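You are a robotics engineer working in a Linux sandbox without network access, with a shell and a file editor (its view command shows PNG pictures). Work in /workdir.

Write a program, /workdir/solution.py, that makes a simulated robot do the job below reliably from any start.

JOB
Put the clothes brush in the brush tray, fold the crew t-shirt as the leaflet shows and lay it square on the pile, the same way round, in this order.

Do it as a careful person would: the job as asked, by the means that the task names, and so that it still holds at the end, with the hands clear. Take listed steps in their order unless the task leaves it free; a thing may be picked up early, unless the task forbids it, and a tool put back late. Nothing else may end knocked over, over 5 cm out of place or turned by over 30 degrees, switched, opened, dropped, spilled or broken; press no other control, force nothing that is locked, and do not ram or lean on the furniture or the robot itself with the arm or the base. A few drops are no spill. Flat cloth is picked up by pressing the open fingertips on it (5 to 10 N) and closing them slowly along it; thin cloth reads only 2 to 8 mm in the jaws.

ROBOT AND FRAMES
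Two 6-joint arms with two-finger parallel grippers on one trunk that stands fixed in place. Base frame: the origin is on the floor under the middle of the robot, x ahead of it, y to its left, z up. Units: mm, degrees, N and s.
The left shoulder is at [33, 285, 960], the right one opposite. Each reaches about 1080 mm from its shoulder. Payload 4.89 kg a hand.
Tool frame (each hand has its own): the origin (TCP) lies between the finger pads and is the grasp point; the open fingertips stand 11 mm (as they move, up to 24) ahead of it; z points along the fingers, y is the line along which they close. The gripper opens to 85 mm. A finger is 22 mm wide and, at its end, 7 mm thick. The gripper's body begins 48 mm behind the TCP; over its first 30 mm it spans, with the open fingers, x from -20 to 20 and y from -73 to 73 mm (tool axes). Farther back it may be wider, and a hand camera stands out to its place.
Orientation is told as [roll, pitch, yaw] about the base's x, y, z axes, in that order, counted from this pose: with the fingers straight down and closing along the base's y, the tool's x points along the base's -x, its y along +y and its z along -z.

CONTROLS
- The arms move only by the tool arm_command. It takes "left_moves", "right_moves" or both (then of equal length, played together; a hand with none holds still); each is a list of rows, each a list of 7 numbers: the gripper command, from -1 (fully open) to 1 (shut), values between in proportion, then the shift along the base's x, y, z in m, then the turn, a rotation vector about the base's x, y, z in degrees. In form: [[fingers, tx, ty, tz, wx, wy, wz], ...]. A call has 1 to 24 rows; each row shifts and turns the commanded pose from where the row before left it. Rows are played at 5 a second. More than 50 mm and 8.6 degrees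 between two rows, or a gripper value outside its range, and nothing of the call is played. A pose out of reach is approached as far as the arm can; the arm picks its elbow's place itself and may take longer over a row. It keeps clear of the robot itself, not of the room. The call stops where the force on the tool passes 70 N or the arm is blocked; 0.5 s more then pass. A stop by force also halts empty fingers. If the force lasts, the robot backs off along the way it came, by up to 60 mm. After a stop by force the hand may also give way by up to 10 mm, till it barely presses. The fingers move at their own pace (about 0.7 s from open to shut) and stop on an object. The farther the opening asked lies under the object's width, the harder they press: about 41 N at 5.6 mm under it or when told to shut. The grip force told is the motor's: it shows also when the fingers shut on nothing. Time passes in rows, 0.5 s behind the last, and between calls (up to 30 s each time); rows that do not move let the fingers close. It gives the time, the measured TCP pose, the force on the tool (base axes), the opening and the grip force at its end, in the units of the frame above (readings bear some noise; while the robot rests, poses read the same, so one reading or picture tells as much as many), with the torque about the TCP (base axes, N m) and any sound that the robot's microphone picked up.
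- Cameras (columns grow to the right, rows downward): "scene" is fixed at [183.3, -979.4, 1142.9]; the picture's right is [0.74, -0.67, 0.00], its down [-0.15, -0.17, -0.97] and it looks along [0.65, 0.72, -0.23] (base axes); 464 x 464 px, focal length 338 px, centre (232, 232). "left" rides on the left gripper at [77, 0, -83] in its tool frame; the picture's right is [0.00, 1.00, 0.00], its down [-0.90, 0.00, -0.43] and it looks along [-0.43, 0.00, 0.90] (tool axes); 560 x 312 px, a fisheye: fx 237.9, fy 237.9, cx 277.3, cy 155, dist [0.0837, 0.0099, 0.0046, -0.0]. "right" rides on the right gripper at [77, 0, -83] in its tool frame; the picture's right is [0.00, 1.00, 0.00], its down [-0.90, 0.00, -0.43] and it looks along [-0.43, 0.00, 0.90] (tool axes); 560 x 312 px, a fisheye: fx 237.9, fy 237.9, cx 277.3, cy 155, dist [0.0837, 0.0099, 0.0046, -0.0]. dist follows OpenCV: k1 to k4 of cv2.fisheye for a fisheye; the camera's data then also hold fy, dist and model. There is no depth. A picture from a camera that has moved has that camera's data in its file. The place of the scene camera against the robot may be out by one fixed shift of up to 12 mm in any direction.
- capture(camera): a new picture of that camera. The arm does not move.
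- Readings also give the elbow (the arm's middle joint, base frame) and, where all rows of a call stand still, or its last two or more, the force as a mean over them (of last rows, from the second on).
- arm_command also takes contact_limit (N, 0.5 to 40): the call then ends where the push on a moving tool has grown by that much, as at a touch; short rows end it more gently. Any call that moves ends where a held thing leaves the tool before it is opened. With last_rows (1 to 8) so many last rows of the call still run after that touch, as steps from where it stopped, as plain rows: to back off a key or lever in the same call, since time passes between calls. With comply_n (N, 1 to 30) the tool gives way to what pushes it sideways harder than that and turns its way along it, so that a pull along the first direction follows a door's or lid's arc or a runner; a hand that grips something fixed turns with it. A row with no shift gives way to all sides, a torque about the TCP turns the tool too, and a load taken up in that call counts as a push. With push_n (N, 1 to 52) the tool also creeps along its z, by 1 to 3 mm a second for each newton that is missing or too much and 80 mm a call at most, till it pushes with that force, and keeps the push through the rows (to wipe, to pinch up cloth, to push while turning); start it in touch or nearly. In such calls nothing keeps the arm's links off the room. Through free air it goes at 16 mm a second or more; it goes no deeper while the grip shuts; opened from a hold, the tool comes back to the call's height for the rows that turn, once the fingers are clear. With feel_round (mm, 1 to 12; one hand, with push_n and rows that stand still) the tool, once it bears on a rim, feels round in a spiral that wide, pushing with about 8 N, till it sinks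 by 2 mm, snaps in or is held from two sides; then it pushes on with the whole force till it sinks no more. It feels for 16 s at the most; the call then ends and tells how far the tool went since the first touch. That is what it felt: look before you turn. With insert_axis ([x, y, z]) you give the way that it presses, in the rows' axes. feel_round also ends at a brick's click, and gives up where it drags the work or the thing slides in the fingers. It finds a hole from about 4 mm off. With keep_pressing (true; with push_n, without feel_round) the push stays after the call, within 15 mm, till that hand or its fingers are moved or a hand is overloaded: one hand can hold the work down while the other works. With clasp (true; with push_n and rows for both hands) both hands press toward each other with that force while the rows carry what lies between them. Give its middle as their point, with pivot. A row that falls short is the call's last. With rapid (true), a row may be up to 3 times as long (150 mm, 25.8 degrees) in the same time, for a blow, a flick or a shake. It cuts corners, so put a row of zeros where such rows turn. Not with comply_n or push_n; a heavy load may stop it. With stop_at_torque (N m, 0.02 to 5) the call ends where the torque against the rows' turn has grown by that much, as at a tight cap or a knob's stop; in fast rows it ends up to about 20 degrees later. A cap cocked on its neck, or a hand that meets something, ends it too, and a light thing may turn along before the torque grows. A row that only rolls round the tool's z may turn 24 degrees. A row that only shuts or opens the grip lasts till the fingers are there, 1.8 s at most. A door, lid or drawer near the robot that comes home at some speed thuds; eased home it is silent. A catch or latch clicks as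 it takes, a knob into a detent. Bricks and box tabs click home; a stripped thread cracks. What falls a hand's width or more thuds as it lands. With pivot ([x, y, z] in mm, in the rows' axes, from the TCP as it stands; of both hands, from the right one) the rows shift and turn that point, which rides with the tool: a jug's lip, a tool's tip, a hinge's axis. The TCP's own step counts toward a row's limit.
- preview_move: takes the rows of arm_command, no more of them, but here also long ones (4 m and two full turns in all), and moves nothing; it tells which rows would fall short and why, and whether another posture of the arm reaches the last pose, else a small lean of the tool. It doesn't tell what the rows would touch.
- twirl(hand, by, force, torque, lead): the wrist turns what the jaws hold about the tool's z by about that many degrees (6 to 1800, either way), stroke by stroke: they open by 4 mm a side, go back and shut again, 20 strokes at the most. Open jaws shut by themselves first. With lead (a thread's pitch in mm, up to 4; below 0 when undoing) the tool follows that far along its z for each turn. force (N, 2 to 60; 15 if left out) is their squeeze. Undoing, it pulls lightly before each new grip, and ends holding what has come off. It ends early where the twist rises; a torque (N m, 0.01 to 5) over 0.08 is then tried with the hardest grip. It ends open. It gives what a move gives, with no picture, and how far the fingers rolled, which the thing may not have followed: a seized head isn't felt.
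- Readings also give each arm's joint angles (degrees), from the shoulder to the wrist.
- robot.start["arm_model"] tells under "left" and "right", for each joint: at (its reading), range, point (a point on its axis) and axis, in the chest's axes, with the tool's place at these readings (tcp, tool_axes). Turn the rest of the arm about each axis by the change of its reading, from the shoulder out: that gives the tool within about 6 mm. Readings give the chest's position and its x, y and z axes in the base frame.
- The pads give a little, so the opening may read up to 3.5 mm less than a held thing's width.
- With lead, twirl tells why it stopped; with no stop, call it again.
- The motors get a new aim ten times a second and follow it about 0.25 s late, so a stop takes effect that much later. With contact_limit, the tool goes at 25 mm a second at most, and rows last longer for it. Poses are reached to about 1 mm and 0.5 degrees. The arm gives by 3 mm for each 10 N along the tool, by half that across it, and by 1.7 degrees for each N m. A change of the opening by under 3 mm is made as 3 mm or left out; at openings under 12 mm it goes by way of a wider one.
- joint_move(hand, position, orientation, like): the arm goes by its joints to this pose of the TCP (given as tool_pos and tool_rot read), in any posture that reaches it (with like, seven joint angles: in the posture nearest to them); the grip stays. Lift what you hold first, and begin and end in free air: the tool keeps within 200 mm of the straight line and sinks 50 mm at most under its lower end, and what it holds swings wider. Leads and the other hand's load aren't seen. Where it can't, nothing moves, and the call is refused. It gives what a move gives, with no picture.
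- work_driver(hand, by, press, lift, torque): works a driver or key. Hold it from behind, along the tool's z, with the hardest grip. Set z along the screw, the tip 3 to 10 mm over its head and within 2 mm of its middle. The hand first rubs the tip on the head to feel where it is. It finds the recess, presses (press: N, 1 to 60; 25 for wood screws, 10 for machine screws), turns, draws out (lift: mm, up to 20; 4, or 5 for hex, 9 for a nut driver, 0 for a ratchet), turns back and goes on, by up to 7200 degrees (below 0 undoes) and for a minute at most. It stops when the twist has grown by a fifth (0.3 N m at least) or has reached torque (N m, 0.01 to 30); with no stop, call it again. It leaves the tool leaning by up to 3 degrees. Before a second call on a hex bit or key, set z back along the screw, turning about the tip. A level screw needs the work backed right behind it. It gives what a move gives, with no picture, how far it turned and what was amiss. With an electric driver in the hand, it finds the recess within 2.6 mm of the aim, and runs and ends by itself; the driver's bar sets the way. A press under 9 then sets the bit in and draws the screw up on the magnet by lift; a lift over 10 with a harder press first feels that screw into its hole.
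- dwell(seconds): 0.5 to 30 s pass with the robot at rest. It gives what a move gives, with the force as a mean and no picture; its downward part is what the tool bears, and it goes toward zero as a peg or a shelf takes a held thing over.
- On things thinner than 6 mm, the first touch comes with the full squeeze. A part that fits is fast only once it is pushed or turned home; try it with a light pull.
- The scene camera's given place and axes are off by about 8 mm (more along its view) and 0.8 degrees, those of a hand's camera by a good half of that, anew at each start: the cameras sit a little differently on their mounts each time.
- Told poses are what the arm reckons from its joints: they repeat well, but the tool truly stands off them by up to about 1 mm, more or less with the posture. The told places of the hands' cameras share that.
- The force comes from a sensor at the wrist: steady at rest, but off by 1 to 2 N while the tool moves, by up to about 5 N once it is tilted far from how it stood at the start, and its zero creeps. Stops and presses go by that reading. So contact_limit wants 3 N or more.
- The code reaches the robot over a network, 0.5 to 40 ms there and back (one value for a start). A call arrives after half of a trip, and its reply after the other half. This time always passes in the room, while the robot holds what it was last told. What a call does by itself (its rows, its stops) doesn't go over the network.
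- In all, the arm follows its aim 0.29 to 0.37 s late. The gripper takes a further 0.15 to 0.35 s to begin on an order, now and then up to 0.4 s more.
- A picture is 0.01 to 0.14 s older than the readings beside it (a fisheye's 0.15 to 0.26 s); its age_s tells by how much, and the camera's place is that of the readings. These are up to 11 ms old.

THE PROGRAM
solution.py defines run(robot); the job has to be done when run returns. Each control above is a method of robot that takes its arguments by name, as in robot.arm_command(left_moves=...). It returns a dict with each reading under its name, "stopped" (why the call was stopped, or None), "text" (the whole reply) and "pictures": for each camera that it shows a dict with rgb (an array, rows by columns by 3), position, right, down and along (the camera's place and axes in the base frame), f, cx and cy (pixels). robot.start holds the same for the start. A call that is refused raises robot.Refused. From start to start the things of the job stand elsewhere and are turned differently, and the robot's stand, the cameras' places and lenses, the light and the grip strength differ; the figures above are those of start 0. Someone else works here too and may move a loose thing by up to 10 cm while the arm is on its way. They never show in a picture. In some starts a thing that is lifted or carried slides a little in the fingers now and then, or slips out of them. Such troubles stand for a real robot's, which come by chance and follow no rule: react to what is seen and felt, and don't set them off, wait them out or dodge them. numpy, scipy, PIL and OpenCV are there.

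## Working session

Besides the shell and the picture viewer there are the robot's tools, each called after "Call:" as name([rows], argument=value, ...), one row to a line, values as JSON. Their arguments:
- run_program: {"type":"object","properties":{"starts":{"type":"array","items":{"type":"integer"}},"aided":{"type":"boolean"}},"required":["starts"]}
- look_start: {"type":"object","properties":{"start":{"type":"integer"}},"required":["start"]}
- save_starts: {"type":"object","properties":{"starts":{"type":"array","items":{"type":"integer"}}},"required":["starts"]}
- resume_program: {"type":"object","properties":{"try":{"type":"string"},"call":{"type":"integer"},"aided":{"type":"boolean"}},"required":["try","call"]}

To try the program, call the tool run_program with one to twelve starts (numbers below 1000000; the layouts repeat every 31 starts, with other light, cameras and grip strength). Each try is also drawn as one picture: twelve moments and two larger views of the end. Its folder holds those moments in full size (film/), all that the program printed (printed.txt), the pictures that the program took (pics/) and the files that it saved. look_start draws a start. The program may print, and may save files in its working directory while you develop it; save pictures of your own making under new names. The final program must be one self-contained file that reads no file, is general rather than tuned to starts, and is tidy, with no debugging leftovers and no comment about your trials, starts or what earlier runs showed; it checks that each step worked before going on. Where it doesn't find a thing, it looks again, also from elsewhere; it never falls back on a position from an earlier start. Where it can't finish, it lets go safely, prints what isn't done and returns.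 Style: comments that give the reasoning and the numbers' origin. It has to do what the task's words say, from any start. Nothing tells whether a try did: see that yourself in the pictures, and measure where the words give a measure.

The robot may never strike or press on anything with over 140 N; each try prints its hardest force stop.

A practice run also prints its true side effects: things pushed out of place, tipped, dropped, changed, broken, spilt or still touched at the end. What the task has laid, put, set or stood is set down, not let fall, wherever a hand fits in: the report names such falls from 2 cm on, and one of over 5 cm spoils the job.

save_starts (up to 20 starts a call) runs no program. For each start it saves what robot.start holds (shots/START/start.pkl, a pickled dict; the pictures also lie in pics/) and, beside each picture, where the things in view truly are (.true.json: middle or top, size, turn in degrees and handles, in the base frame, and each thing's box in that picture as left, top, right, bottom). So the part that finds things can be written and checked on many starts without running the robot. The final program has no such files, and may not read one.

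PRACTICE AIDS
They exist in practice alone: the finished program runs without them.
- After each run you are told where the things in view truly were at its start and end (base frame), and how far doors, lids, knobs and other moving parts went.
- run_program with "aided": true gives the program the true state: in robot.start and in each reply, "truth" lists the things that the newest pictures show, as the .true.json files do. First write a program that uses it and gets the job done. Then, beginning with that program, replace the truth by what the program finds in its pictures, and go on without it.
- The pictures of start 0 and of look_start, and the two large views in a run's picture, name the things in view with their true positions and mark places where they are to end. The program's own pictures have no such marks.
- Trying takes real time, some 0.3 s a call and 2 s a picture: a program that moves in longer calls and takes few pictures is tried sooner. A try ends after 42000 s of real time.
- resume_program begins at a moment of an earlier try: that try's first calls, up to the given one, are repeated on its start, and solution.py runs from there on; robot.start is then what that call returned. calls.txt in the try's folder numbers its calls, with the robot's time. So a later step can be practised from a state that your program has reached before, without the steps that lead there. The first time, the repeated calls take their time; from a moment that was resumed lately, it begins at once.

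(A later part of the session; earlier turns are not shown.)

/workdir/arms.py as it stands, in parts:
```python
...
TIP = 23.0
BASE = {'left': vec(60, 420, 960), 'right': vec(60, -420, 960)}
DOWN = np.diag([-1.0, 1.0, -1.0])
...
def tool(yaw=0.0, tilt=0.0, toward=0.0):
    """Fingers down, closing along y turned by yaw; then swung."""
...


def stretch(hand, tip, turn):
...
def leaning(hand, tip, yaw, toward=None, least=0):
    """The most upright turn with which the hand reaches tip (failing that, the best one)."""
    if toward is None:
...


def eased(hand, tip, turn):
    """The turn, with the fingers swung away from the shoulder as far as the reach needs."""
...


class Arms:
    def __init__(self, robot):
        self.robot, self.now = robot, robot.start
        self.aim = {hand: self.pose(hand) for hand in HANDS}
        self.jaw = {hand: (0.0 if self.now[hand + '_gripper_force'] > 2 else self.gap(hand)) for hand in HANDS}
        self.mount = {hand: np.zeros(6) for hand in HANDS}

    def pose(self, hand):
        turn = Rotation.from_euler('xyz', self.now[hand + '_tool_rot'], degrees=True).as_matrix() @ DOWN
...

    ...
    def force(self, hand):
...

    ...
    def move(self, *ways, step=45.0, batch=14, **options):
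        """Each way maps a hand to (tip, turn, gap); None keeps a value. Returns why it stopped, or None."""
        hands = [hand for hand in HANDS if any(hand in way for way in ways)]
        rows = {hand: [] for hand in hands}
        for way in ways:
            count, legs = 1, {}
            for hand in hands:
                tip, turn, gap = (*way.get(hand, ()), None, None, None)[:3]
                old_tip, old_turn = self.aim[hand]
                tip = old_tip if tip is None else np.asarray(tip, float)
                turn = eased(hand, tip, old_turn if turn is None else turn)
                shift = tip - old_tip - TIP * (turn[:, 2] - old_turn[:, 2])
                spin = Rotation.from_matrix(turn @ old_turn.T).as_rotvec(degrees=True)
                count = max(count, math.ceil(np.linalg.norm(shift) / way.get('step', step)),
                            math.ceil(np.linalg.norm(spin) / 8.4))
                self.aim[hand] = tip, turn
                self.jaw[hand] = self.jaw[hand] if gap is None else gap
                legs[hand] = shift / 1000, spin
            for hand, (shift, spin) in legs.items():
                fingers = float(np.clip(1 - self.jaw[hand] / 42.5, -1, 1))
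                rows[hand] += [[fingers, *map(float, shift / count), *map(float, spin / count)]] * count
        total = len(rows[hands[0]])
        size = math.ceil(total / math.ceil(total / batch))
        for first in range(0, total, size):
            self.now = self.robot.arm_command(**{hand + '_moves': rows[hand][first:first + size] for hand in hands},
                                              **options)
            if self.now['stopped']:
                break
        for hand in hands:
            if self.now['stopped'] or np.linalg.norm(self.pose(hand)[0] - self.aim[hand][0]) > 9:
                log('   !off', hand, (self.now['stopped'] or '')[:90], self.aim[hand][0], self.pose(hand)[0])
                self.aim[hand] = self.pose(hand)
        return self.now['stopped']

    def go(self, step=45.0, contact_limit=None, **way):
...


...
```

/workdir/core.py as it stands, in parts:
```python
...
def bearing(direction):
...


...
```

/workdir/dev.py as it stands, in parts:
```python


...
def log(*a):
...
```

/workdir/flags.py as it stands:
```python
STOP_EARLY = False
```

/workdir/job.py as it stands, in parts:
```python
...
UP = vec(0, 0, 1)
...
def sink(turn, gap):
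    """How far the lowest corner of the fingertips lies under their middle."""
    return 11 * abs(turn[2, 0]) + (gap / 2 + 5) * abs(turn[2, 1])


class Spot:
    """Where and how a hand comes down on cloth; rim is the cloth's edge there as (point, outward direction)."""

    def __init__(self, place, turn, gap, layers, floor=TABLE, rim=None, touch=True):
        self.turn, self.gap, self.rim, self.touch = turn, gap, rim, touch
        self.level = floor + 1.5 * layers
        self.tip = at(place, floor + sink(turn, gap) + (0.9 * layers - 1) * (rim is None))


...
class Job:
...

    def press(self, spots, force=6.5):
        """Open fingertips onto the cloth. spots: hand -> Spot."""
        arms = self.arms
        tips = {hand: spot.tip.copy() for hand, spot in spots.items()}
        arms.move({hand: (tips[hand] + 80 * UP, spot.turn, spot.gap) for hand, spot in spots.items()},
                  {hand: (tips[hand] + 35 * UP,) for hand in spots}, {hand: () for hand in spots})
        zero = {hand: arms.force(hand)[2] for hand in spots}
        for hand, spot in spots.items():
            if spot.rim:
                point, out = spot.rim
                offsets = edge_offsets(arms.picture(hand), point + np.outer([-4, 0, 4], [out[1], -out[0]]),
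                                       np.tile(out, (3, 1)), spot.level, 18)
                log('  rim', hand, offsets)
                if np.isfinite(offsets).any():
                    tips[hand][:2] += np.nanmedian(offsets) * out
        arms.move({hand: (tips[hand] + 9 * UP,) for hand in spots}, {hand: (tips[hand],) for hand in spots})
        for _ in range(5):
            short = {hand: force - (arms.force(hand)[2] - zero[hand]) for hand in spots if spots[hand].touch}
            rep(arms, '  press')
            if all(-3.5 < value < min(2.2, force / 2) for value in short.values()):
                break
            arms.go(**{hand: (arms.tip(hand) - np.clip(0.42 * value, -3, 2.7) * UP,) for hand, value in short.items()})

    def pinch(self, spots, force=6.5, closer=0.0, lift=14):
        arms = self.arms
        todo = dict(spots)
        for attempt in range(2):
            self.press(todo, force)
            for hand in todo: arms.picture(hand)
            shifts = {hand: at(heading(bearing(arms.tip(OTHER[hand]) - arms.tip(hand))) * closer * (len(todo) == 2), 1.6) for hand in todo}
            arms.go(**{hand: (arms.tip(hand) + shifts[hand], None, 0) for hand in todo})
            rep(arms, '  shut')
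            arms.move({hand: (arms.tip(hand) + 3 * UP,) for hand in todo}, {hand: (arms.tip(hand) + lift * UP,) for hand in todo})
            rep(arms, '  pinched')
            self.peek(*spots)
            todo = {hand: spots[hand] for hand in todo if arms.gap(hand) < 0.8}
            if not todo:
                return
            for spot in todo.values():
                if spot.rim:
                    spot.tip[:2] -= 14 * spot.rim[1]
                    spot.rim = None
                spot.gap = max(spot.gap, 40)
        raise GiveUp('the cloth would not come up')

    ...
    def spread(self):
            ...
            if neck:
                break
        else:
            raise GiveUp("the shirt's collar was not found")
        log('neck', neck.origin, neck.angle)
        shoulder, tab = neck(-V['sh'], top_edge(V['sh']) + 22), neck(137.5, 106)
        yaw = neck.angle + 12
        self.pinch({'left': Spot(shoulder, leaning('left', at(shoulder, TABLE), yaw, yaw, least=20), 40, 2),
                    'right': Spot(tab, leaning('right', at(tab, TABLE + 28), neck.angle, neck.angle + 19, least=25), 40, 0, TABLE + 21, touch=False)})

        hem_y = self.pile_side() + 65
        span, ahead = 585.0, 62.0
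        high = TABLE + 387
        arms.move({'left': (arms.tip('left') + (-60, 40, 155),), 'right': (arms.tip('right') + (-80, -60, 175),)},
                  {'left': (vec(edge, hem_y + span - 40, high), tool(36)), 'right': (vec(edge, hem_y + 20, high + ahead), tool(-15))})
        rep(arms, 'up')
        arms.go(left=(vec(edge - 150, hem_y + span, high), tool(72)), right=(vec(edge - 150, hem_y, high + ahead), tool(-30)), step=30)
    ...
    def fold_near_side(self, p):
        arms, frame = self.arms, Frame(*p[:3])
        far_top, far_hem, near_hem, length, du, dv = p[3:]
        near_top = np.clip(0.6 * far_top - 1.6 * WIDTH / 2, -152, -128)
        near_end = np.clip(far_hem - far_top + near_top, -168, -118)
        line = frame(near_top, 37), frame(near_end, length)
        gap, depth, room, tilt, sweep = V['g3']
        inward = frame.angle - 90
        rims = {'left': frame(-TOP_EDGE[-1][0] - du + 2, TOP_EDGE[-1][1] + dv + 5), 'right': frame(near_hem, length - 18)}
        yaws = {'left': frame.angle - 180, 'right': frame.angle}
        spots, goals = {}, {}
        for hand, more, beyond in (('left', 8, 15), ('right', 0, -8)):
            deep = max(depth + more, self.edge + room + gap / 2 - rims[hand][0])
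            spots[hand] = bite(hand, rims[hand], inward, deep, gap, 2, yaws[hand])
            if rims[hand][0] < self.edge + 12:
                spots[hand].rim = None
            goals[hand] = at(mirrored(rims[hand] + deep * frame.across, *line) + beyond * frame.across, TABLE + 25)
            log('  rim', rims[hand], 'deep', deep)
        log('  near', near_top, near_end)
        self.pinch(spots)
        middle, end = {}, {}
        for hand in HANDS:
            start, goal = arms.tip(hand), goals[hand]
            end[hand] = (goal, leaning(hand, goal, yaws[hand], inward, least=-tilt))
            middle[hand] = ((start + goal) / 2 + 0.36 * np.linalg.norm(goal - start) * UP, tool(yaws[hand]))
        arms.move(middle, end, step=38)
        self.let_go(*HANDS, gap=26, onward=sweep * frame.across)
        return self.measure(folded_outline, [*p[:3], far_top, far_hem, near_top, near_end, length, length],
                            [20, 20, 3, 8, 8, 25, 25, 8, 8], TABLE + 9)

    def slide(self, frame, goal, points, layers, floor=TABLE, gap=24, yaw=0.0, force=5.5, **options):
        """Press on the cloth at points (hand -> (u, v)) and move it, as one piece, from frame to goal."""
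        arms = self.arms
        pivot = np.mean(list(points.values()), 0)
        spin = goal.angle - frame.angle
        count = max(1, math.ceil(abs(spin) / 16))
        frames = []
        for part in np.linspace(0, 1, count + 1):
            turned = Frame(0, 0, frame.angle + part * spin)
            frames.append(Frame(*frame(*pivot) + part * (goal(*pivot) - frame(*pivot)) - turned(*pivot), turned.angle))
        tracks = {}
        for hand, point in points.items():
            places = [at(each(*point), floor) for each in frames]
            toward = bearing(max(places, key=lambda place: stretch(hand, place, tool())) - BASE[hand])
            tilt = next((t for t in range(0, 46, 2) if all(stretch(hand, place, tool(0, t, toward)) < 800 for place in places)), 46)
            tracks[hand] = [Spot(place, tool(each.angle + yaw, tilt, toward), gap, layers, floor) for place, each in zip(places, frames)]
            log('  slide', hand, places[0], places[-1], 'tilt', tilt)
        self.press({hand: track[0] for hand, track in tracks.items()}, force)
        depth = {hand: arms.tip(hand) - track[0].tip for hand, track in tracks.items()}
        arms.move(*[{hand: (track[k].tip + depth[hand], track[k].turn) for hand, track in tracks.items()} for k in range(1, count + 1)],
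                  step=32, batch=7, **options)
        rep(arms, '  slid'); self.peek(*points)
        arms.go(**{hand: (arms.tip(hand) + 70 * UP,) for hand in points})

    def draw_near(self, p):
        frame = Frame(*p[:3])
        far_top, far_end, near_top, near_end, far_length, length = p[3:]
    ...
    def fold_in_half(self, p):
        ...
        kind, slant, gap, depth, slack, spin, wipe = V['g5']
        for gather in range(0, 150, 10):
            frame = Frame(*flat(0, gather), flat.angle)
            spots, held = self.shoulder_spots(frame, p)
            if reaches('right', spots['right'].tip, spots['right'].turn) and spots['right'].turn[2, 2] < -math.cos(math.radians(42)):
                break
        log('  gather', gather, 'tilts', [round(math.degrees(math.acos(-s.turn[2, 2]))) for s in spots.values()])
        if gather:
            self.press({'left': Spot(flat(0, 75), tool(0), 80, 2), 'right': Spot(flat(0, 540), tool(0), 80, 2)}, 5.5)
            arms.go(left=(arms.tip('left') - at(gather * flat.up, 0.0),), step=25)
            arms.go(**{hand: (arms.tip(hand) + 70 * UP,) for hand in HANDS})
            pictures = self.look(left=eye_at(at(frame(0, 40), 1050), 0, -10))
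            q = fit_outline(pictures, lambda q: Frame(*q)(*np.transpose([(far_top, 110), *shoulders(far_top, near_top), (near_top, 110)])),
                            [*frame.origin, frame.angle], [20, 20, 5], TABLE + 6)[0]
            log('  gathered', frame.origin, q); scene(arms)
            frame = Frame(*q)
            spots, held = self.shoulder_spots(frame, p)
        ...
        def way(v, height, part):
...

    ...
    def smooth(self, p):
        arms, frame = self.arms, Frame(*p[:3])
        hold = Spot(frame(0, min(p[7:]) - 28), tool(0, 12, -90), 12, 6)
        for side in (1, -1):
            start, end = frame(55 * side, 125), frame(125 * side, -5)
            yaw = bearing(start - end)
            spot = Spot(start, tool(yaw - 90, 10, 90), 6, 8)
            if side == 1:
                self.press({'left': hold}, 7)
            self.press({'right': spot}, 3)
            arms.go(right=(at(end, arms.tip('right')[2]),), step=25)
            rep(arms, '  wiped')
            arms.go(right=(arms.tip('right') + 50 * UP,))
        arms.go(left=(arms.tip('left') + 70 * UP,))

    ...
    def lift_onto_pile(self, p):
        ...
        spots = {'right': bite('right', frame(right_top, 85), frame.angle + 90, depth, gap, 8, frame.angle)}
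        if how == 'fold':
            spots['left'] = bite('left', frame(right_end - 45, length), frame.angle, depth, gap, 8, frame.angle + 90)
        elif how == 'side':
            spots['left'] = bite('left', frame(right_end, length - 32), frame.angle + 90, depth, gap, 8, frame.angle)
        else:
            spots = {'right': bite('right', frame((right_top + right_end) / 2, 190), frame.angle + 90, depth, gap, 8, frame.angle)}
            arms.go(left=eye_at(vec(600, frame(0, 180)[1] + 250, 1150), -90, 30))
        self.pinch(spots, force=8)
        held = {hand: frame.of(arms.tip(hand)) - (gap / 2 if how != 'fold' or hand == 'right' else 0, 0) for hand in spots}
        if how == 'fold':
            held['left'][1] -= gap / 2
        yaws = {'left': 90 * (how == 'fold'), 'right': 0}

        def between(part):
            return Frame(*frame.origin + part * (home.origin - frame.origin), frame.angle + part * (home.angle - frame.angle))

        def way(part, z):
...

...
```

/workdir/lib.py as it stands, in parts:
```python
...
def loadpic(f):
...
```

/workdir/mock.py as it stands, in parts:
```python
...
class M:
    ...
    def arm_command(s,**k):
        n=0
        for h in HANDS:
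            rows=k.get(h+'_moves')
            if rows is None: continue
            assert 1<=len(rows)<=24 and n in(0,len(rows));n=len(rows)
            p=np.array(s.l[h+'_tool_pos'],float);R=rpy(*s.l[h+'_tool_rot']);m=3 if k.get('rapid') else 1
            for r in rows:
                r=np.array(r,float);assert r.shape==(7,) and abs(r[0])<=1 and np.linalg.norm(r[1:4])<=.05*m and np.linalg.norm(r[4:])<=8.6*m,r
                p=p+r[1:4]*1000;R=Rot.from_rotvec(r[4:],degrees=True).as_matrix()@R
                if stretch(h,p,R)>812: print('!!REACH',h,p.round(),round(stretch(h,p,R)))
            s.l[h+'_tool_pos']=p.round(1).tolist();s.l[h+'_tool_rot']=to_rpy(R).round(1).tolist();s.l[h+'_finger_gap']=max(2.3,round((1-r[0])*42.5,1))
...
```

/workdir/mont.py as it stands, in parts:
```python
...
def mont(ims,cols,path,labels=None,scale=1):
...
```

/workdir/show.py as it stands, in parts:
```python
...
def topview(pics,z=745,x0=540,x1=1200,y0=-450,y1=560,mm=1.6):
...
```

```bash
cd /workdir && python3 - <<'E'
s=open('arms.py').read()
s=s.replace('''class Arms:''','''def roll(hand, tip, turn):
    """The hand's yaw counted from its arm's direction; the wrist cannot take this past 180 degrees."""
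    *_, z, w = Rotation.from_matrix(turn @ DOWN).as_quat()
    return (2 * math.degrees(math.atan2(z, w)) - bearing(tip - BASE[hand]) + 180) % 360 - 180


class Arms:''')
old=s[s.index("        for way in ways:\n            count, legs"):s.index("        total = len(rows")]
new='''        for way in ways:
            goals, halfway, far_round = {}, {}, False
            for hand in hands:
                tip, turn, gap = (*way.get(hand, ()), None, None, None)[:3]
                old_tip, old_turn = self.aim[hand]
                tip = old_tip if tip is None else np.asarray(tip, float)
                goals[hand] = tip, eased(hand, tip, old_turn if turn is None else turn)
                self.jaw[hand] = self.jaw[hand] if gap is None else gap
                rolls, middle = [roll(hand, *pose) for pose in (self.aim[hand], goals[hand])], (tip + old_tip) / 2
                far_round |= np.ptp(rolls) > 140
                halfway[hand] = (middle, leaning(hand, middle, np.mean(rolls) + bearing(middle - BASE[hand]))) if hand in way else goals[hand]
            for poses in [halfway] * bool(far_round) + [goals]:
                count, legs = 1, {}
                for hand, (tip, turn) in poses.items():
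                    old_tip, old_turn = self.aim[hand]
                    shift = tip - old_tip - TIP * (turn[:, 2] - old_turn[:, 2])
                    spin = Rotation.from_matrix(turn @ old_turn.T).as_rotvec(degrees=True)
                    count = max(count, math.ceil(np.linalg.norm(shift) / way.get('step', step)),
                                math.ceil(np.linalg.norm(spin) / 8.4))
                    self.aim[hand], legs[hand] = (tip, turn), (shift / 1000, spin)
                for hand, (shift, spin) in legs.items():
                    fingers = float(np.clip(1 - self.jaw[hand] / 42.5, -1, 1))
                    rows[hand] += [[fingers, *map(float, shift / count), *map(float, spin / count)]] * count
'''
s=s.replace(old,new)
open('arms.py','w').write(s)
s=open('job.py').read()
s=s.replace("return 11 * abs(turn[2, 0]) + (gap / 2 + 5) * abs(turn[2, 1])","return 11 * abs(turn[2, 0]) + (gap / 2 + 5) * abs(turn[2, 1]) + (13 * (gap / 85) ** 2.5 - 2) * turn[2, 2]")
s=s.replace("rim=None, touch=True):\n        self.turn, self.gap, self.rim, self.touch = turn, gap, rim, touch","rim=None, force=6.5):\n        self.turn, self.gap, self.rim, self.force = turn, gap, rim, force")
s=s.replace("def press(self, spots, force=6.5):","def press(self, spots):")
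s=s.replace("short = {hand: force - (arms.force(hand)[2] - zero[hand]) for hand in spots if spots[hand].touch}","short = {hand: spot.force - (arms.force(hand)[2] - zero[hand]) for hand, spot in spots.items() if spot.force}")
s=s.replace("if all(-3.5 < value < min(2.2, force / 2) for value in short.values()):","if all(-0.55 < value / spots[hand].force < 0.35 for hand, value in short.items()):")
s=s.replace("def pinch(self, spots, force=6.5, closer","def pinch(self, spots, closer").replace("self.press(todo, force)","self.press(todo)").replace("touch=False","force=0")
s=s.replace("gap, layers, floor) for place, each","gap, layers, floor, force=force) for place, each").replace("in tracks.items()}, force)","in tracks.items()})")
s=s.replace("Spot(flat(0, 75), tool(0), 80, 2), 'right': Spot(flat(0, 540), tool(0), 80, 2)}, 5.5)","Spot(flat(0, 85), tool(-90), 55, 3), 'right': Spot(flat(0, 540), tool(0), 30, 2)})")
s=s.replace('''            spot = Spot(start, tool(yaw - 90, 10, 90), 6, 8)
            if side == 1:
                self.press({'left': hold}, 7)
            self.press({'right': spot}, 3)
''','''            self.press({'right': Spot(start, tool(yaw - 90, 10, 90), 14, 9, force=3), **({'left': hold} if side == 1 else {})})
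''').replace("tool(0, 12, -90), 12, 6)","tool(0, 12, -90), 14, 5, force=8)")
s=s.replace("self.pinch(spots, force=8)","self.pinch(spots)")
s=s.replace('''        arms.go(**{hand: (arms.tip(hand) + 70 * UP,) for hand in points})
''','''        arms.go(**{hand: (arms.tip(hand) + 70 * UP,) for hand in points})
        if options:
            arms.aim['right'] = arms.pose('right')
''')
s=s.replace("{hand: (tips[hand] + 35 * UP,) for hand in spots}, {hand: () for hand in spots})","{hand: (tips[hand] + 35 * UP,) for hand in spots}, {hand: () for hand in spots}, batch=10)")
open('job.py','w').write(s)
s=open('mock.py').read()
s=s.replace("                if stretch(h,p,R)>812","                Y=(2*np.degrees(np.arctan2(*Rot.from_matrix(R@np.diag([-1.,1,-1])).as_quat()[2:]))-np.degrees(np.arctan2(*(p-BASE[h])[1::-1]))+180)%360-180\n                if abs(Y)>158: print('!!ROLL',h,p.round(),round(Y))\n                if stretch(h,p,R)>812")
open('mock.py','w').write(s)
E
sh mk.sh find.py dev.py flags.py job.py && python3 mock2.py 0 7 9 19 1 14 3 10 24 6 2 23 2>&1 | cut -c1-150 | grep -v '^  [a-z]'; grep -h -E "gather|share|slide|rim \[" /tmp/mock/x_start{0,2,23,6}/log.txt
```

```text
== start 0
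== start 7
== start 9
== start 19
== start 1
== start 14
== start 3
== start 10
== start 24
== start 6
== start 2
== start 23
  rim [597.  365.7] deep 34.951161219445225
  rim [ 609.2 -153.1] deep 26
  slide left [849.1 384.  740. ] [627. 256. 740.] tilt 0
  slide right [ 740.4 -152.1  740. ] [ 627. -291.  740.] tilt 0
  gather 0 tilts [17, 19]
  slide left [745.8  51.  740. ] [ 683. -130.  740.] tilt 0
  slide right [ 745.8 -201.   740. ] [ 935. -130.  740.] tilt 4
  share 0.5599999999999996
  slide right [ 836. -439.  777.] [ 836. -597.  777.] tilt 0
  rim [602.2 543.3] deep 43.84213170718226
  rim [610.2  24.4] deep 35.81766415491427
  slide left [854.4 559.5 740. ] [627. 430. 740.] tilt 0
  slide right [741.4  24.3 740. ] [ 627. -117.  740.] tilt 0
  gather 50 tilts [17, 36]
  gathered [746.6 465. ] [746.6 465.   90. ]
  slide left [715.8 225.  740. ] [685. -14. 740.] tilt 0
  slide right [775.8 -27.  740. ] [937.  46. 740.] tilt 20
  share 1.0
  rim [602.  516.4] deep 77.01657566058702
  rim [634.5  -1.5] deep 44.52700375569964
  slide left [853.1 544.6 740. ] [677. 425. 740.] tilt 0
  slide right [765.5   4.6 740. ] [ 677. -122.  740.] tilt 0
  gather 70 tilts [17, 40]
  gathered [796.6 440. ] [796.6 440.   90. ]
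  slide left [765.8 220.  740. ] [688. -19. 740.] tilt 0
  slide right [825.8 -32.  740. ] [940.  41. 740.] tilt 20
  share 0.9199999999999999
  slide right [ 903.7 -404.3  777. ] [ 907.7 -430.7  777. ] tilt 0
  rim [602.2 459.8] deep 83.81995385346897
  rim [642.8 -57.5] deep 43.20667471229501
  slide left [852.9 491.9 740. ] [677. 376. 740.] tilt 0
  slide right [773.7 -49.3 740. ] [ 677. -171.  740.] tilt 0
  gather 0 tilts [17, 34]
  slide left [795.8 171.  740. ] [722. -38. 740.] tilt 0
  slide right [795.8 -81.  740. ] [974. -38. 740.] tilt 20
  share 0.7199999999999998
  slide right [ 906.7 -387.9  777. ] [ 915.1 -480.5  777. ] tilt 0
```

Call:
run_program(starts=[62,69,71,81,63,76,65,72,86,68,64,85], aided=true)

```text
start 62: the program ran to its end; ended at 202 s after 176 calls; force stops 0; side effects: none; picture: runs/016_start62/film.png
truly, at the start (base frame, mm): clothes brush middle [821.0, -484.0, 796.0], turned -78.0 degrees; crew tray top [726.0, 347.0, 744.0], turned 8.0 degrees; orange crew t-shirt middle [845.0, 15.0, 749.0], its own corners (two of the hem, then the upper outer ends) [[927.0, -86.0, 775.0], [772.0, 81.0, 765.0], [892.0, -300.0, 741.0], [832.0, 367.0, 741.0]], the middle of its top edge [1032.0, 58.0, 742.0], 50% lying open; brush tray middle [726.0, 347.0, 751.0], turned 8.0 degrees; folded crew t-shirt middle [833.0, -496.0, 769.0], turned -88.0 degrees; folded crew t-shirt middle [838.0, -491.0, 749.0], turned -91.0 degrees
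truly, at the end (base frame, mm): clothes brush middle [733.0, 556.0, 760.0], turned -172.0 degrees; crew tray top [725.0, 559.0, 744.0], turned 8.0 degrees; orange crew t-shirt middle [754.0, 21.0, 747.0], its own corners (two of the hem, then the upper outer ends) [[777.0, -293.0, 748.0], [675.0, -322.0, 745.0], [803.0, 184.0, 769.0], [721.0, 153.0, 745.0]], the middle of its top edge [734.0, 325.0, 742.0], 52% lying open; brush tray middle [725.0, 559.0, 751.0], turned 8.0 degrees
Not done: the cloth would not come up

start 69: the program ran to its end; ended at 173 s after 161 calls; force stops 0; side effects: none; picture: runs/016_start69/film.png
truly, at the start (base frame, mm): clothes brush middle [830.0, -501.0, 796.0], turned -73.0 degrees; crew tray top [720.0, 348.0, 744.0], turned 1.0 degrees; orange crew t-shirt middle [845.0, 15.0, 749.0], its own corners (two of the hem, then the upper outer ends) [[927.0, -86.0, 775.0], [772.0, 81.0, 765.0], [892.0, -300.0, 741.0], [832.0, 367.0, 741.0]], the middle of its top edge [1032.0, 58.0, 742.0], 50% lying open; brush tray middle [720.0, 348.0, 751.0], turned 1.0 degrees
truly, at the end (base frame, mm): clothes brush middle [721.0, 553.0, 760.0], turned -178.0 degrees; crew tray top [720.0, 560.0, 744.0], turned 1.0 degrees; orange crew t-shirt middle [725.0, 20.0, 746.0], its own corners (two of the hem, then the upper outer ends) [[748.0, -327.0, 751.0], [663.0, -342.0, 758.0], [805.0, 201.0, 754.0], [691.0, 146.0, 745.0]], the middle of its top edge [702.0, 325.0, 742.0], 52% lying open; brush tray middle [720.0, 560.0, 751.0], turned 1.0 degrees
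Not done: the cloth would not come up

start 71: the program ran to its end; ended at 271 s after 227 calls; force stops 0; side effects: none; picture: runs/016_start71/film.png
truly, at the start (base frame, mm): clothes brush middle [833.0, -436.0, 796.0], turned -76.0 degrees; crew tray top [684.0, 375.0, 744.0], turned 11.0 degrees; orange crew t-shirt middle [845.0, 65.0, 749.0], its own corners (two of the hem, then the upper outer ends) [[927.0, -36.0, 775.0], [772.0, 131.0, 765.0], [892.0, -250.0, 741.0], [832.0, 417.0, 741.0]], the middle of its top edge [1032.0, 108.0, 742.0], 50% lying open; brush tray middle [684.0, 375.0, 751.0], turned 11.0 degrees
truly, at the end (base frame, mm): clothes brush middle [686.0, 373.0, 760.0], turned -169.0 degrees; crew tray top [684.0, 375.0, 744.0], turned 11.0 degrees; orange crew t-shirt middle [802.0, -274.0, 774.0], its own corners (two of the hem, then the upper outer ends) [[933.0, -179.0, 748.0], [964.0, -279.0, 744.0], [763.0, -383.0, 785.0], [743.0, -93.0, 741.0]], the middle of its top edge [968.0, -324.0, 781.0], 30% lying open; brush tray middle [684.0, 375.0, 751.0], turned 11.0 degrees

start 81: the program ran to its end; ended at 285 s after 250 calls; force stops 0; side effects: none; picture: runs/016_start81/film.png
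truly, at the start (base frame, mm): clothes brush middle [851.0, -472.0, 796.0], turned -82.0 degrees; crew tray top [709.0, 315.0, 744.0], turned 10.0 degrees; orange crew t-shirt middle [845.0, 65.0, 749.0], its own corners (two of the hem, then the upper outer ends) [[927.0, -36.0, 775.0], [772.0, 131.0, 765.0], [892.0, -250.0, 741.0], [832.0, 417.0, 741.0]], the middle of its top edge [1032.0, 108.0, 742.0], 50% lying open; brush tray middle [709.0, 315.0, 751.0], turned 10.0 degrees; folded crew t-shirt middle [861.0, -485.0, 769.0], turned -93.0 degrees; folded crew t-shirt middle [866.0, -486.0, 749.0], turned -96.0 degrees
truly, at the end (base frame, mm): clothes brush middle [712.0, 303.0, 760.0], turned -170.0 degrees; crew tray top [707.0, 314.0, 744.0], turned 9.0 degrees; orange crew t-shirt middle [888.0, -340.0, 778.0], its own corners (two of the hem, then the upper outer ends) [[864.0, -343.0, 771.0], [788.0, -398.0, 781.0], [834.0, -314.0, 750.0], [960.0, -294.0, 780.0]], the middle of its top edge [815.0, -589.0, 781.0], 28% lying open; brush tray middle [707.0, 314.0, 751.0], turned 9.0 degrees

start 63: the program ran to its end; ended at 266 s after 228 calls; force stops 0; side effects: none; picture: runs/016_start63/film.png
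truly, at the start (base frame, mm): clothes brush middle [838.0, -384.0, 796.0], turned -85.0 degrees; crew tray top [698.0, 391.0, 744.0], turned -21.0 degrees; orange crew t-shirt middle [845.0, 115.0, 749.0], its own corners (two of the hem, then the upper outer ends) [[927.0, 14.0, 775.0], [772.0, 181.0, 765.0], [892.0, -200.0, 741.0], [832.0, 467.0, 741.0]], the middle of its top edge [1032.0, 158.0, 742.0], 50% lying open; brush tray middle [698.0, 391.0, 751.0], turned -21.0 degrees; folded crew t-shirt middle [848.0, -397.0, 769.0], turned -95.0 degrees; folded crew t-shirt middle [853.0, -399.0, 749.0], turned -98.0 degrees
truly, at the end (base frame, mm): clothes brush middle [692.0, 372.0, 760.0], turned 158.0 degrees; crew tray top [697.0, 390.0, 744.0], turned -22.0 degrees; orange crew t-shirt middle [827.0, -351.0, 790.0], its own corners (two of the hem, then the upper outer ends) [[981.0, -338.0, 799.0], [917.0, -388.0, 780.0], [795.0, -479.0, 794.0], [830.0, -271.0, 792.0]], the middle of its top edge [984.0, -373.0, 788.0], 25% lying open; brush tray middle [697.0, 390.0, 751.0], turned -22.0 degrees

start 76: the program ran to its end; ended at 289 s after 253 calls; force stops 0; side effects: none; picture: runs/016_start76/film.png
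truly, at the start (base frame, mm): clothes brush middle [859.0, -419.0, 796.0], turned -72.0 degrees; crew tray top [677.0, 416.0, 744.0], turned -6.0 degrees; orange crew t-shirt middle [845.0, 115.0, 749.0], its own corners (two of the hem, then the upper outer ends) [[927.0, 14.0, 775.0], [772.0, 181.0, 765.0], [892.0, -200.0, 741.0], [832.0, 467.0, 741.0]], the middle of its top edge [1032.0, 158.0, 742.0], 50% lying open; brush tray middle [677.0, 416.0, 751.0], turned -6.0 degrees
truly, at the end (base frame, mm): clothes brush middle [676.0, 400.0, 760.0], turned 171.0 degrees; crew tray top [677.0, 419.0, 744.0], turned -7.0 degrees; orange crew t-shirt middle [810.0, -276.0, 772.0], its own corners (two of the hem, then the upper outer ends) [[979.0, -198.0, 759.0], [1009.0, -327.0, 790.0], [808.0, -411.0, 788.0], [757.0, -197.0, 750.0]], the middle of its top edge [954.0, -257.0, 770.0], 27% lying open; brush tray middle [677.0, 419.0, 751.0], turned -7.0 degrees

start 65: the simulator could not run this start; take another

start 72: the program ran to its end; ended at 279 s after 251 calls; force stops 0; side effects: none; picture: runs/016_start72/film.png
truly, at the start (base frame, mm): clothes brush middle [876.0, -371.0, 796.0], turned -83.0 degrees; crew tray top [755.0, 383.0, 744.0], turned -20.0 degrees; orange crew t-shirt middle [895.0, 115.0, 749.0], its own corners (two of the hem, then the upper outer ends) [[977.0, 14.0, 775.0], [822.0, 181.0, 765.0], [942.0, -200.0, 741.0], [882.0, 467.0, 741.0]], the middle of its top edge [1082.0, 158.0, 742.0], 50% lying open; brush tray middle [755.0, 383.0, 751.0], turned -20.0 degrees
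truly, at the end (base frame, mm): clothes brush middle [749.0, 370.0, 760.0], turned 159.0 degrees; crew tray top [755.0, 384.0, 744.0], turned -21.0 degrees; orange crew t-shirt middle [829.0, -276.0, 782.0], its own corners (two of the hem, then the upper outer ends) [[976.0, -235.0, 763.0], [945.0, -242.0, 770.0], [848.0, -332.0, 801.0], [751.0, -178.0, 752.0]], the middle of its top edge [1019.0, -301.0, 781.0], 28% lying open; brush tray middle [755.0, 384.0, 751.0], turned -21.0 degrees

start 86: the program ran to its end; ended at 246 s after 221 calls; force stops 0; side effects: none; picture: runs/016_start86/film.png
truly, at the start (base frame, mm): clothes brush middle [855.0, -376.0, 796.0], turned -80.0 degrees; crew tray top [707.0, 481.0, 744.0], turned -3.0 degrees; orange crew t-shirt middle [845.0, 165.0, 749.0], its own corners (two of the hem, then the upper outer ends) [[927.0, 64.0, 775.0], [772.0, 231.0, 765.0], [892.0, -150.0, 741.0], [832.0, 517.0, 741.0]], the middle of its top edge [1032.0, 208.0, 742.0], 50% lying open; brush tray middle [707.0, 481.0, 751.0], turned -3.0 degrees
truly, at the end (base frame, mm): orange crew t-shirt middle [914.0, -67.0, 756.0], its own corners (two of the hem, then the upper outer ends) [[1009.0, -174.0, 748.0], [917.0, -217.0, 759.0], [866.0, -60.0, 745.0], [920.0, -44.0, 745.0]], the middle of its top edge [952.0, -222.0, 742.0], 24% lying open; folded crew t-shirt middle [866.0, -388.0, 769.0], turned -91.0 degrees; folded crew t-shirt middle [871.0, -386.0, 749.0], turned -93.0 degrees; shirt leaflet middle [1221.0, -409.0, 873.0], turned -88.0 degrees
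Not done: the cloth would not come up

start 68: the program ran to its end; ended at 281 s after 240 calls; force stops 0; side effects: none; picture: runs/016_start68/film.png
truly, at the start (base frame, mm): clothes brush middle [890.0, -364.0, 796.0], turned -67.0 degrees; crew tray top [753.0, 386.0, 744.0], turned -7.0 degrees; orange crew t-shirt middle [895.0, 165.0, 749.0], its own corners (two of the hem, then the upper outer ends) [[977.0, 64.0, 775.0], [822.0, 231.0, 765.0], [942.0, -150.0, 741.0], [882.0, 517.0, 741.0]], the middle of its top edge [1082.0, 208.0, 742.0], 50% lying open; brush tray middle [753.0, 386.0, 751.0], turned -7.0 degrees
truly, at the end (base frame, mm): clothes brush middle [754.0, 378.0, 760.0], turned 172.0 degrees; crew tray top [753.0, 385.0, 744.0], turned -9.0 degrees; orange crew t-shirt middle [860.0, -245.0, 778.0], its own corners (two of the hem, then the upper outer ends) [[1008.0, -201.0, 784.0], [1020.0, -284.0, 789.0], [856.0, -260.0, 788.0], [849.0, -264.0, 812.0]], the middle of its top edge [968.0, -215.0, 792.0], 24% lying open; brush tray middle [753.0, 385.0, 751.0], turned -9.0 degrees

start 64: the program ran to its end; ended at 277 s after 228 calls; force stops 0; side effects: none; picture: runs/016_start64/film.png
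truly, at the start (base frame, mm): clothes brush middle [843.0, -310.0, 796.0], turned -86.0 degrees; crew tray top [677.0, 456.0, 744.0], turned -1.0 degrees; orange crew t-shirt middle [845.0, 215.0, 749.0], its own corners (two of the hem, then the upper outer ends) [[927.0, 114.0, 775.0], [772.0, 281.0, 765.0], [892.0, -100.0, 741.0], [833.0, 567.0, 741.0]], the middle of its top edge [1032.0, 258.0, 742.0], 50% lying open; folded crew t-shirt middle [853.0, -323.0, 769.0], turned -96.0 degrees; folded crew t-shirt middle [858.0, -325.0, 749.0], turned -99.0 degrees; brush tray middle [677.0, 456.0, 751.0], turned -1.0 degrees
truly, at the end (base frame, mm): clothes brush middle [677.0, 447.0, 760.0], turned -180.0 degrees; crew tray top [681.0, 457.0, 744.0], turned 0.0 degrees; orange crew t-shirt middle [841.0, -213.0, 787.0], its own corners (two of the hem, then the upper outer ends) [[935.0, -8.0, 759.0], [950.0, -173.0, 755.0], [839.0, -245.0, 785.0], [832.0, -130.0, 778.0]], the middle of its top edge [937.0, -285.0, 785.0], 25% lying open; brush tray middle [681.0, 457.0, 751.0], turned 0.0 degrees; folded crew t-shirt middle [858.0, -325.0, 749.0], turned -99.0 degrees; folded crew t-shirt middle [853.0, -323.0, 769.0], turned -96.0 degrees

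start 85: the program ran to its end; ended at 259 s after 232 calls; force stops 0; side effects: none; picture: runs/016_start85/film.png
truly, at the start (base frame, mm): clothes brush middle [876.0, -315.0, 796.0], turned -75.0 degrees; crew tray top [746.0, 529.0, 744.0], turned -17.0 degrees; orange crew t-shirt middle [895.0, 215.0, 749.0], its own corners (two of the hem, then the upper outer ends) [[977.0, 114.0, 775.0], [822.0, 281.0, 765.0], [942.0, -100.0, 741.0], [883.0, 567.0, 741.0]], the middle of its top edge [1082.0, 258.0, 742.0], 50% lying open; brush tray middle [746.0, 529.0, 751.0], turned -17.0 degrees
truly, at the end (base frame, mm): clothes brush middle [738.0, 511.0, 760.0], turned 160.0 degrees; crew tray top [744.0, 528.0, 744.0], turned -19.0 degrees; orange crew t-shirt middle [862.0, -290.0, 784.0], its own corners (two of the hem, then the upper outer ends) [[1003.0, -180.0, 777.0], [1011.0, -363.0, 795.0], [846.0, -396.0, 788.0], [842.0, -227.0, 785.0]], the middle of its top edge [1027.0, -328.0, 781.0], 30% lying open; brush tray middle [744.0, 528.0, 751.0], turned -19.0 degrees; tile leaflet middle [700.0, -932.0, 873.0], turned 0.0 degrees
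```

```bash
cd /workdir && cat > steps.py <<'E'
# top views after each measured step:  steps.py RUN out first last starts...
import sys,glob,json
from show import topview,overlay,mont,L
import numpy as np,cv2
def pairs(r):
    fs=sorted(glob.glob(r+'/pics/*.png'));out=[]
    for a,b,c in zip(fs,fs[1:],fs[2:]):
        if a.endswith('left.png') and b.endswith('right.png') and c.endswith('scene.png') and '000' not in a:
            pa,pb=[json.load(open(f[:-4]+'.json'))['position'] for f in (a,b)]
            if pa[2]>1270: out.append(((a,b),(a,b)))
            elif 1170<pa[2]<1190 and pb[2]<1020: out.append(((a,),(a,b)))
            elif 1195<pb[2]<1225 and pa[2]<1070: out.append(((b,),(a,b)))
    return out
if __name__=='__main__':
    run,out=sys.argv[1:3];k0,k1=map(int,sys.argv[3:5]);ims=[];lab=[]
    for s in sys.argv[5:]:
        r=f'runs/{run}_start{s}';ps=pairs(r)
        for k in range(k0,k1+1):
            if k>=len(ps): ims.append(np.zeros((10,10,3),np.uint8));lab.append('');continue
            D=[L.loadpic(f) for f in ps[k][0]];y=np.mean([d['position'][1] for d in D])
            if len(D)==2: im,px=topview(D,748,560,1150,y-400,y+420,1.9)
            else:
                x=D[0]['position'][0]
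                im,px=topview(D,760,x-270,x+290,y-260,y+260,1.8)
            ims.append(im);lab.append(f'{s}/{k}')
    n=k1-k0+1
    mont(ims,n*max(1,1900//(n*max(i.shape[1] for i in ims))),out,lab)
E
python3 steps.py 016 v/a.png 0 1 62 69 71 81 63 76 72 86; python3 steps.py 016 v/b.png 2 2 62 69 71 81 63 76 72 86 68 64 85; for s in 62 69; do grep -v truth runs/016_start$s/log.txt | sed -n '/^neck/,$p' | cut -c1-200 | grep -v "hang span\|^up\|^edge" | tail -42; done
```

```text
  press t=152.2 real=2955 l:[619.4 294.2 743.2] F[-0.9, 0.1, 6.2] gap 32.8/0.4 r:[ 651.8 -234.8  742.6] F[-1.6, -0.2, 7.5] gap 31.9/1.0 
  shut t=154.3 real=3151 l:[619.9 293.6 744. ] F[0.3, 0.3, 3.2] gap 3.1/3.1 r:[ 652.3 -234.9  743.1] F[-0.1, -0.1, 4.3] gap 3.1/3.3 
  pinched t=155.9 real=3281 l:[619.8 293.9 756.3] F[0.5, 0.0, 0.0] gap 2.0/24.8 r:[ 650.8 -234.7  755.2] F[-0.1, -0.2, -0.3] gap 1.7/25.2 
  before letting go t=160.6 real=3632 l:[1046.   201.5  764.3] F[-0.8, -0.4, -1.1] gap 2.0/24.9 r:[ 783.6 -263.6  764. ] F[0.1, -0.6, 1.5] gap 1.7/24.9 
  guess [ 997.6  379.    78.8  150.8  139.  -135.1 -146.9  688.4  688.4]
  FIT   [1001.7  372.9   78.4  143.1  137.  -123.7 -144.2  680.   685.5] seen 0.99 good 0.96
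  measured t=166.3 real=3799 l:[ 691.9  319.4 1193.6] F[-0.1, -0.3, -0.4] gap 85.1/0.0 r:[ 690.6 -208.4 1193.8] F[0.5, -0.1, -0.2] gap 85.1/0.0 
== draw_near
  slide left [885.  310.1 740. ] [631.6 253.8 740. ] tilt 0
  slide right [ 752.9 -229.8  740. ] [ 627.7 -302.   740. ] tilt 0
  press t=171.2 real=3910 l:[888.  309.3 745.9] F[-1.1, 0.0, 4.1] gap 29.7/0.1 r:[ 753.9 -228.4  745.7] F[-1.1, -0.5, 7.5] gap 30.5/0.5 
  slid t=174.2 real=4208 l:[635.7 253.3 745.3] F[2.2, 0.2, 5.0] gap 29.7/0.6 r:[ 630.  -299.6  745.1] F[1.5, 1.3, 6.4] gap 30.8/0.7 
  guess [ 730.7  341.8   91.7  143.1  137.  -123.7 -144.2  680.   685.5]
  FIT   [ 734.8  343.7   92.1  140.   138.7 -121.3 -148.5  679.5  682. ] seen 0.73 good 0.71
  measured t=178.0 real=4327 l:[ 692.4  280.2 1193.9] F[0.2, 0.3, -0.1] gap 85.1/0.0 r:[ 690.8 -256.5 1193.5] F[-0.1, -0.2, -0.1] gap 84.8/0.0 
== fold_in_half
  gather 0 tilts [17, 17]
   !off left  [811.7 330.9 780. ] [805.8 326.5 846.3]
   !off right  [659.  325.3 780. ] [662.7 264.9 861.2]
  rim left [6.3 4.8 2.6]
  rim right [0.7 2.9 4.3]
   !off left  [812.7 335.6 745. ] [808.4 329.9 815.6]
   !off right  [658.2 328.1 745. ] [661.7 269.9 854.8]
  press t=186.0 real=4353 l:[808.4 329.9 815.6] F[-0.1, 0.0, -0.2] gap 40.3/0.1 r:[661.7 269.9 854.8] F[-0.2, -0.3, -0.2] gap 40.3/0.0 
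  press t=186.9 real=4355 l:[808.2 329.8 812.5] F[-0.3, 0.1, -0.2] gap 40.3/0.0 r:[661.9 270.1 851.4] F[-0.1, 0.4, 0.3] gap 40.3/0.1 
  press t=187.7 real=4357 l:[808.4 329.8 810.4] F[-0.1, -0.2, -0.1] gap 40.3/0.1 r:[661.8 270.1 849.5] F[-0.2, -0.2, 0.3] gap 40.3/0.0 
  press t=188.6 real=4360 l:[808.3 329.8 807.3] F[-0.1, 0.2, -0.2] gap 40.3/0.1 r:[661.7 270.3 846.4] F[0.1, 0.1, 0.2] gap 40.3/0.0 
  press t=189.4 real=4362 l:[808.3 329.6 805.2] F[-0.1, 0.1, -0.4] gap 40.3/0.1 r:[661.8 270.  844.3] F[0.2, 0.1, 0.2] gap 40.3/0.0 
  shut t=191.8 real=4372 l:[804.  328.  803.7] F[0.1, 0.1, -0.5] gap 0.0/17.5 r:[661.5 270.2 841. ] F[0.0, 0.0, -0.2] gap 0.0/18.8 
  pinched t=192.8 real=4375 l:[803.9 328.1 818. ] F[0.1, -0.1, -0.7] gap 0.0/18.0 r:[661.6 270.3 855.3] F[0.0, 0.1, -0.3] gap 0.0/18.3 
   !off left  [808.5 317.3 780. ] [803.9 328.1 818. ]
   !off right  [663.1 311.9 780. ] [662.1 269.8 855.3]
   !off left stopped in row 1 (left hand): the arm was blocked (arm near the other arm); the commanded  [808.5 317.3 745. ] [803.9 328.1 818. ]
   !off right stopped in row 1 (left hand): the arm was blocked (arm near the other arm); the commanded  [663.1 311.9 745. ] [662.1 269.8 855.3]
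  press t=195.0 real=4384 l:[803.9 328.1 818. ] F[-0.1, 0.1, -0.9] gap 40.0/0.1 r:[662.1 269.8 855.3] F[0.0, -0.1, -0.2] gap 40.0/0.0 stopped in row 1 (left hand): the arm was blocked (arm near the ot
  press t=195.8 real=4387 l:[804.  328.2 815.2] F[-0.1, -0.1, -0.6] gap 40.0/0.0 r:[662.2 269.8 852.6] F[0.6, 0.0, 0.1] gap 40.0/0.2 
  press t=196.7 real=4389 l:[803.8 328.2 812.7] F[-0.2, 0.4, -0.4] gap 40.0/0.1 r:[662.  269.5 849.8] F[0.6, -0.3, 0.4] gap 40.0/0.1 
  press t=197.5 real=4392 l:[803.8 328.  810.2] F[0.2, -0.1, -0.4] gap 40.0/0.0 r:[662.1 269.8 847.6] F[-0.1, -0.1, 0.4] gap 40.0/0.1 
  press t=198.3 real=4395 l:[804.1 328.  807.1] F[0.1, 0.1, -0.5] gap 40.0/0.1 r:[661.6 269.5 845. ] F[0.1, 0.0, 0.2] gap 40.0/0.0 
  shut t=200.7 real=4406 l:[799.4 326.5 806.4] F[0.0, 0.1, -1.0] gap 0.0/20.1 r:[666.3 271.4 844.1] F[-0.2, 0.1, -0.1] gap 0.0/20.2 
  pinched t=201.8 real=4410 l:[799.3 326.5 819.6] F[-0.1, 0.0, -1.0] gap 0.0/20.5 r:[666.2 271.4 858.4] F[-0.2, -0.1, -0.8] gap 0.0/19.9 
Not done: the cloth would not come up
  pinched t=131.2 real=3239 l:[601.6 342.1 754.5] F[0.3, 0.0, 0.1] gap 2.5/28.1 r:[ 603.7 -188.6  752.8] F[0.4, 0.6, -1.0] gap 2.5/27.1 
  before letting go t=134.9 real=3543 l:[1011.7  242.7  764.2] F[-0.3, 0.4, 0.3] gap 2.5/27.9 r:[ 741.7 -221.9  763.3] F[-0.7, 0.6, 0.0] gap 2.5/27.6 
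  guess [ 980.5  409.2   76.7  144.9  140.4 -138.7 -143.1  686.6  686.6]
  FIT   [ 974.6  404.1   75.8  144.4  140.  -118.8 -139.4  677.2  684.3] seen 1.0 good 1.0
  measured t=141.0 real=3744 l:[ 690.   351.5 1193.9] F[0.5, 0.1, 0.1] gap 85.0/0.1 r:[ 689.2 -173.7 1192.1] F[0.4, 0.3, -0.5] gap 85.3/0.0 
== draw_near
  slide left [859.9 345.4 740. ] [599.6 253.5 740. ] tilt 0
  slide right [ 704.2 -187.   740. ] [ 595.7 -301.2  740. ] tilt 0
  press t=145.7 real=3811 l:[861.  346.2 746. ] F[0.6, 0.0, 5.4] gap 29.9/0.5 r:[ 703.  -185.4  743.5] F[-1.6, 0.2, 6.7] gap 30.2/0.6 
  slid t=148.8 real=4115 l:[601.3 255.  745.2] F[1.9, 0.9, 3.4] gap 29.9/0.1 r:[ 594.6 -299.1  743.5] F[1.1, 1.8, 5.9] gap 30.2/0.0 
  guess [ 693.8  341.3   91.7  144.4  140.  -118.8 -139.4  677.2  684.3]
  FIT   [ 699.3  344.5   91.8  142.8  139.2 -118.8 -139.3  677.   685.4] seen 0.64 good 0.64
  measured t=152.5 real=4233 l:[ 690.5  282.1 1194.3] F[-0.2, 0.5, -0.3] gap 85.3/0.1 r:[ 688.2 -256.5 1192.1] F[0.0, -0.2, -0.6] gap 85.3/0.1 
== fold_in_half
  gather 0 tilts [17, 17]
   !off left  [776.8 334.1 780.9] [770.9 331.7 847.7]
   !off right  [622.6 329.3 780.9] [627.7 270.  862.1]
  rim left [ 2.7  1.4 -0.7]
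  rim right [-2.6 -0.1  2.5]
   !off left  [777.1 335.5 745.9] [772.1 332.3 839.5]
   !off right  [622.6 329.3 745.9] [627.2 273.7 854.5]
  press t=158.0 real=4251 l:[772.1 332.3 839.5] F[0.3, 0.8, 0.7] gap 32.0/0.2 r:[627.2 273.7 854.5] F[0.4, -0.3, -0.9] gap 31.7/0.0 
  press t=158.8 real=4253 l:[772.2 332.4 836.9] F[0.0, 0.4, 0.9] gap 32.0/0.1 r:[627.3 274.  851.2] F[0.3, -0.2, -0.4] gap 31.7/0.0 
  press t=159.6 real=4255 l:[772.2 332.4 834. ] F[0.2, 0.3, 0.9] gap 32.0/0.1 r:[627.2 274.2 848.9] F[0.3, 0.0, -0.6] gap 31.7/0.0 
  press t=160.5 real=4258 l:[771.9 332.2 831.2] F[-0.1, 0.4, 1.0] gap 32.0/0.0 r:[627.4 273.8 846.4] F[0.3, -0.2, -0.8] gap 31.7/0.1 
  press t=161.3 real=4261 l:[771.9 332.5 829.1] F[0.2, 0.0, 0.9] gap 32.0/0.0 r:[627.2 274.  843.5] F[0.3, -0.1, -0.8] gap 31.7/0.0 
  shut t=163.6 real=4270 l:[768.9 331.3 827.2] F[0.9, 0.7, -0.1] gap 0.0/22.5 r:[630.6 275.4 842.3] F[0.1, -0.1, -0.9] gap 0.0/22.3 
  pinched t=164.7 real=4273 l:[768.2 331.  841.4] F[0.0, 0.6, 0.1] gap 0.0/22.9 r:[630.6 275.5 856.4] F[0.2, 0.2, -1.4] gap 0.0/23.0 
   !off left  [773.6 320.5 780.9] [768.9 330.5 840.6]
   !off right  [626.6 315.9 780.9] [631.  274.8 855.8]
   !off left stopped in row 1 (left hand): the arm was blocked (forearm on the other arm); the commande [773.6 320.5 745.9] [768.9 330.2 840.7]
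   !off right stopped in row 1 (left hand): the arm was blocked (forearm on the other arm); the commande [626.6 315.9 745.9] [630.7 275.1 855.9]
  press t=166.8 real=4283 l:[768.9 330.2 840.7] F[0.2, 0.7, 0.3] gap 40.0/0.0 r:[630.7 275.1 855.9] F[0.4, 0.2, -1.1] gap 40.0/0.0 stopped in row 1 (left hand): the arm was blocked (forearm on the oth
  press t=167.6 real=4285 l:[769.1 330.5 837.8] F[0.5, 0.4, 0.4] gap 40.0/0.0 r:[630.7 275.  852.5] F[0.4, -0.1, -0.5] gap 40.0/0.1 
  press t=168.5 real=4287 l:[769.2 330.2 835. ] F[0.4, 0.2, 0.6] gap 40.0/0.1 r:[630.7 274.8 850.5] F[0.4, -0.1, -0.7] gap 40.0/0.1 
  press t=169.3 real=4289 l:[769.  330.1 832.9] F[0.3, 0.5, 0.6] gap 40.0/0.1 r:[630.7 275.  847.8] F[0.4, -0.2, -0.6] gap 40.0/0.0 
  press t=170.1 real=4292 l:[768.9 330.2 829.8] F[0.4, 0.5, 0.4] gap 40.0/0.0 r:[630.7 275.1 845.5] F[0.3, -0.1, -0.5] gap 40.0/0.0 
   !off left stopped in row 1 (left hand): the arm was blocked (arm near the other arm); the commanded  [765.  328.6 828.8] [768.9 330.2 826.9]
   !off right stopped in row 1 (left hand): the arm was blocked (arm near the other arm); the commanded  [634.6 276.6 844.7] [630.8 275.  842.7]
  shut t=171.6 real=4299 l:[768.9 330.2 826.9] F[0.4, 0.5, 0.4] gap 26.6/2.1 r:[630.8 275.  842.7] F[0.5, 0.1, -0.3] gap 8.3/1.8 stopped in row 1 (left hand): the arm was blocked (arm near the other a
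  pinched t=172.6 real=4302 l:[769.1 330.3 840.8] F[0.4, 0.2, 0.1] gap 0.0/22.4 r:[630.8 275.1 856.5] F[0.2, 0.1, -1.0] gap 0.0/22.7 
Not done: the cloth would not come up
```

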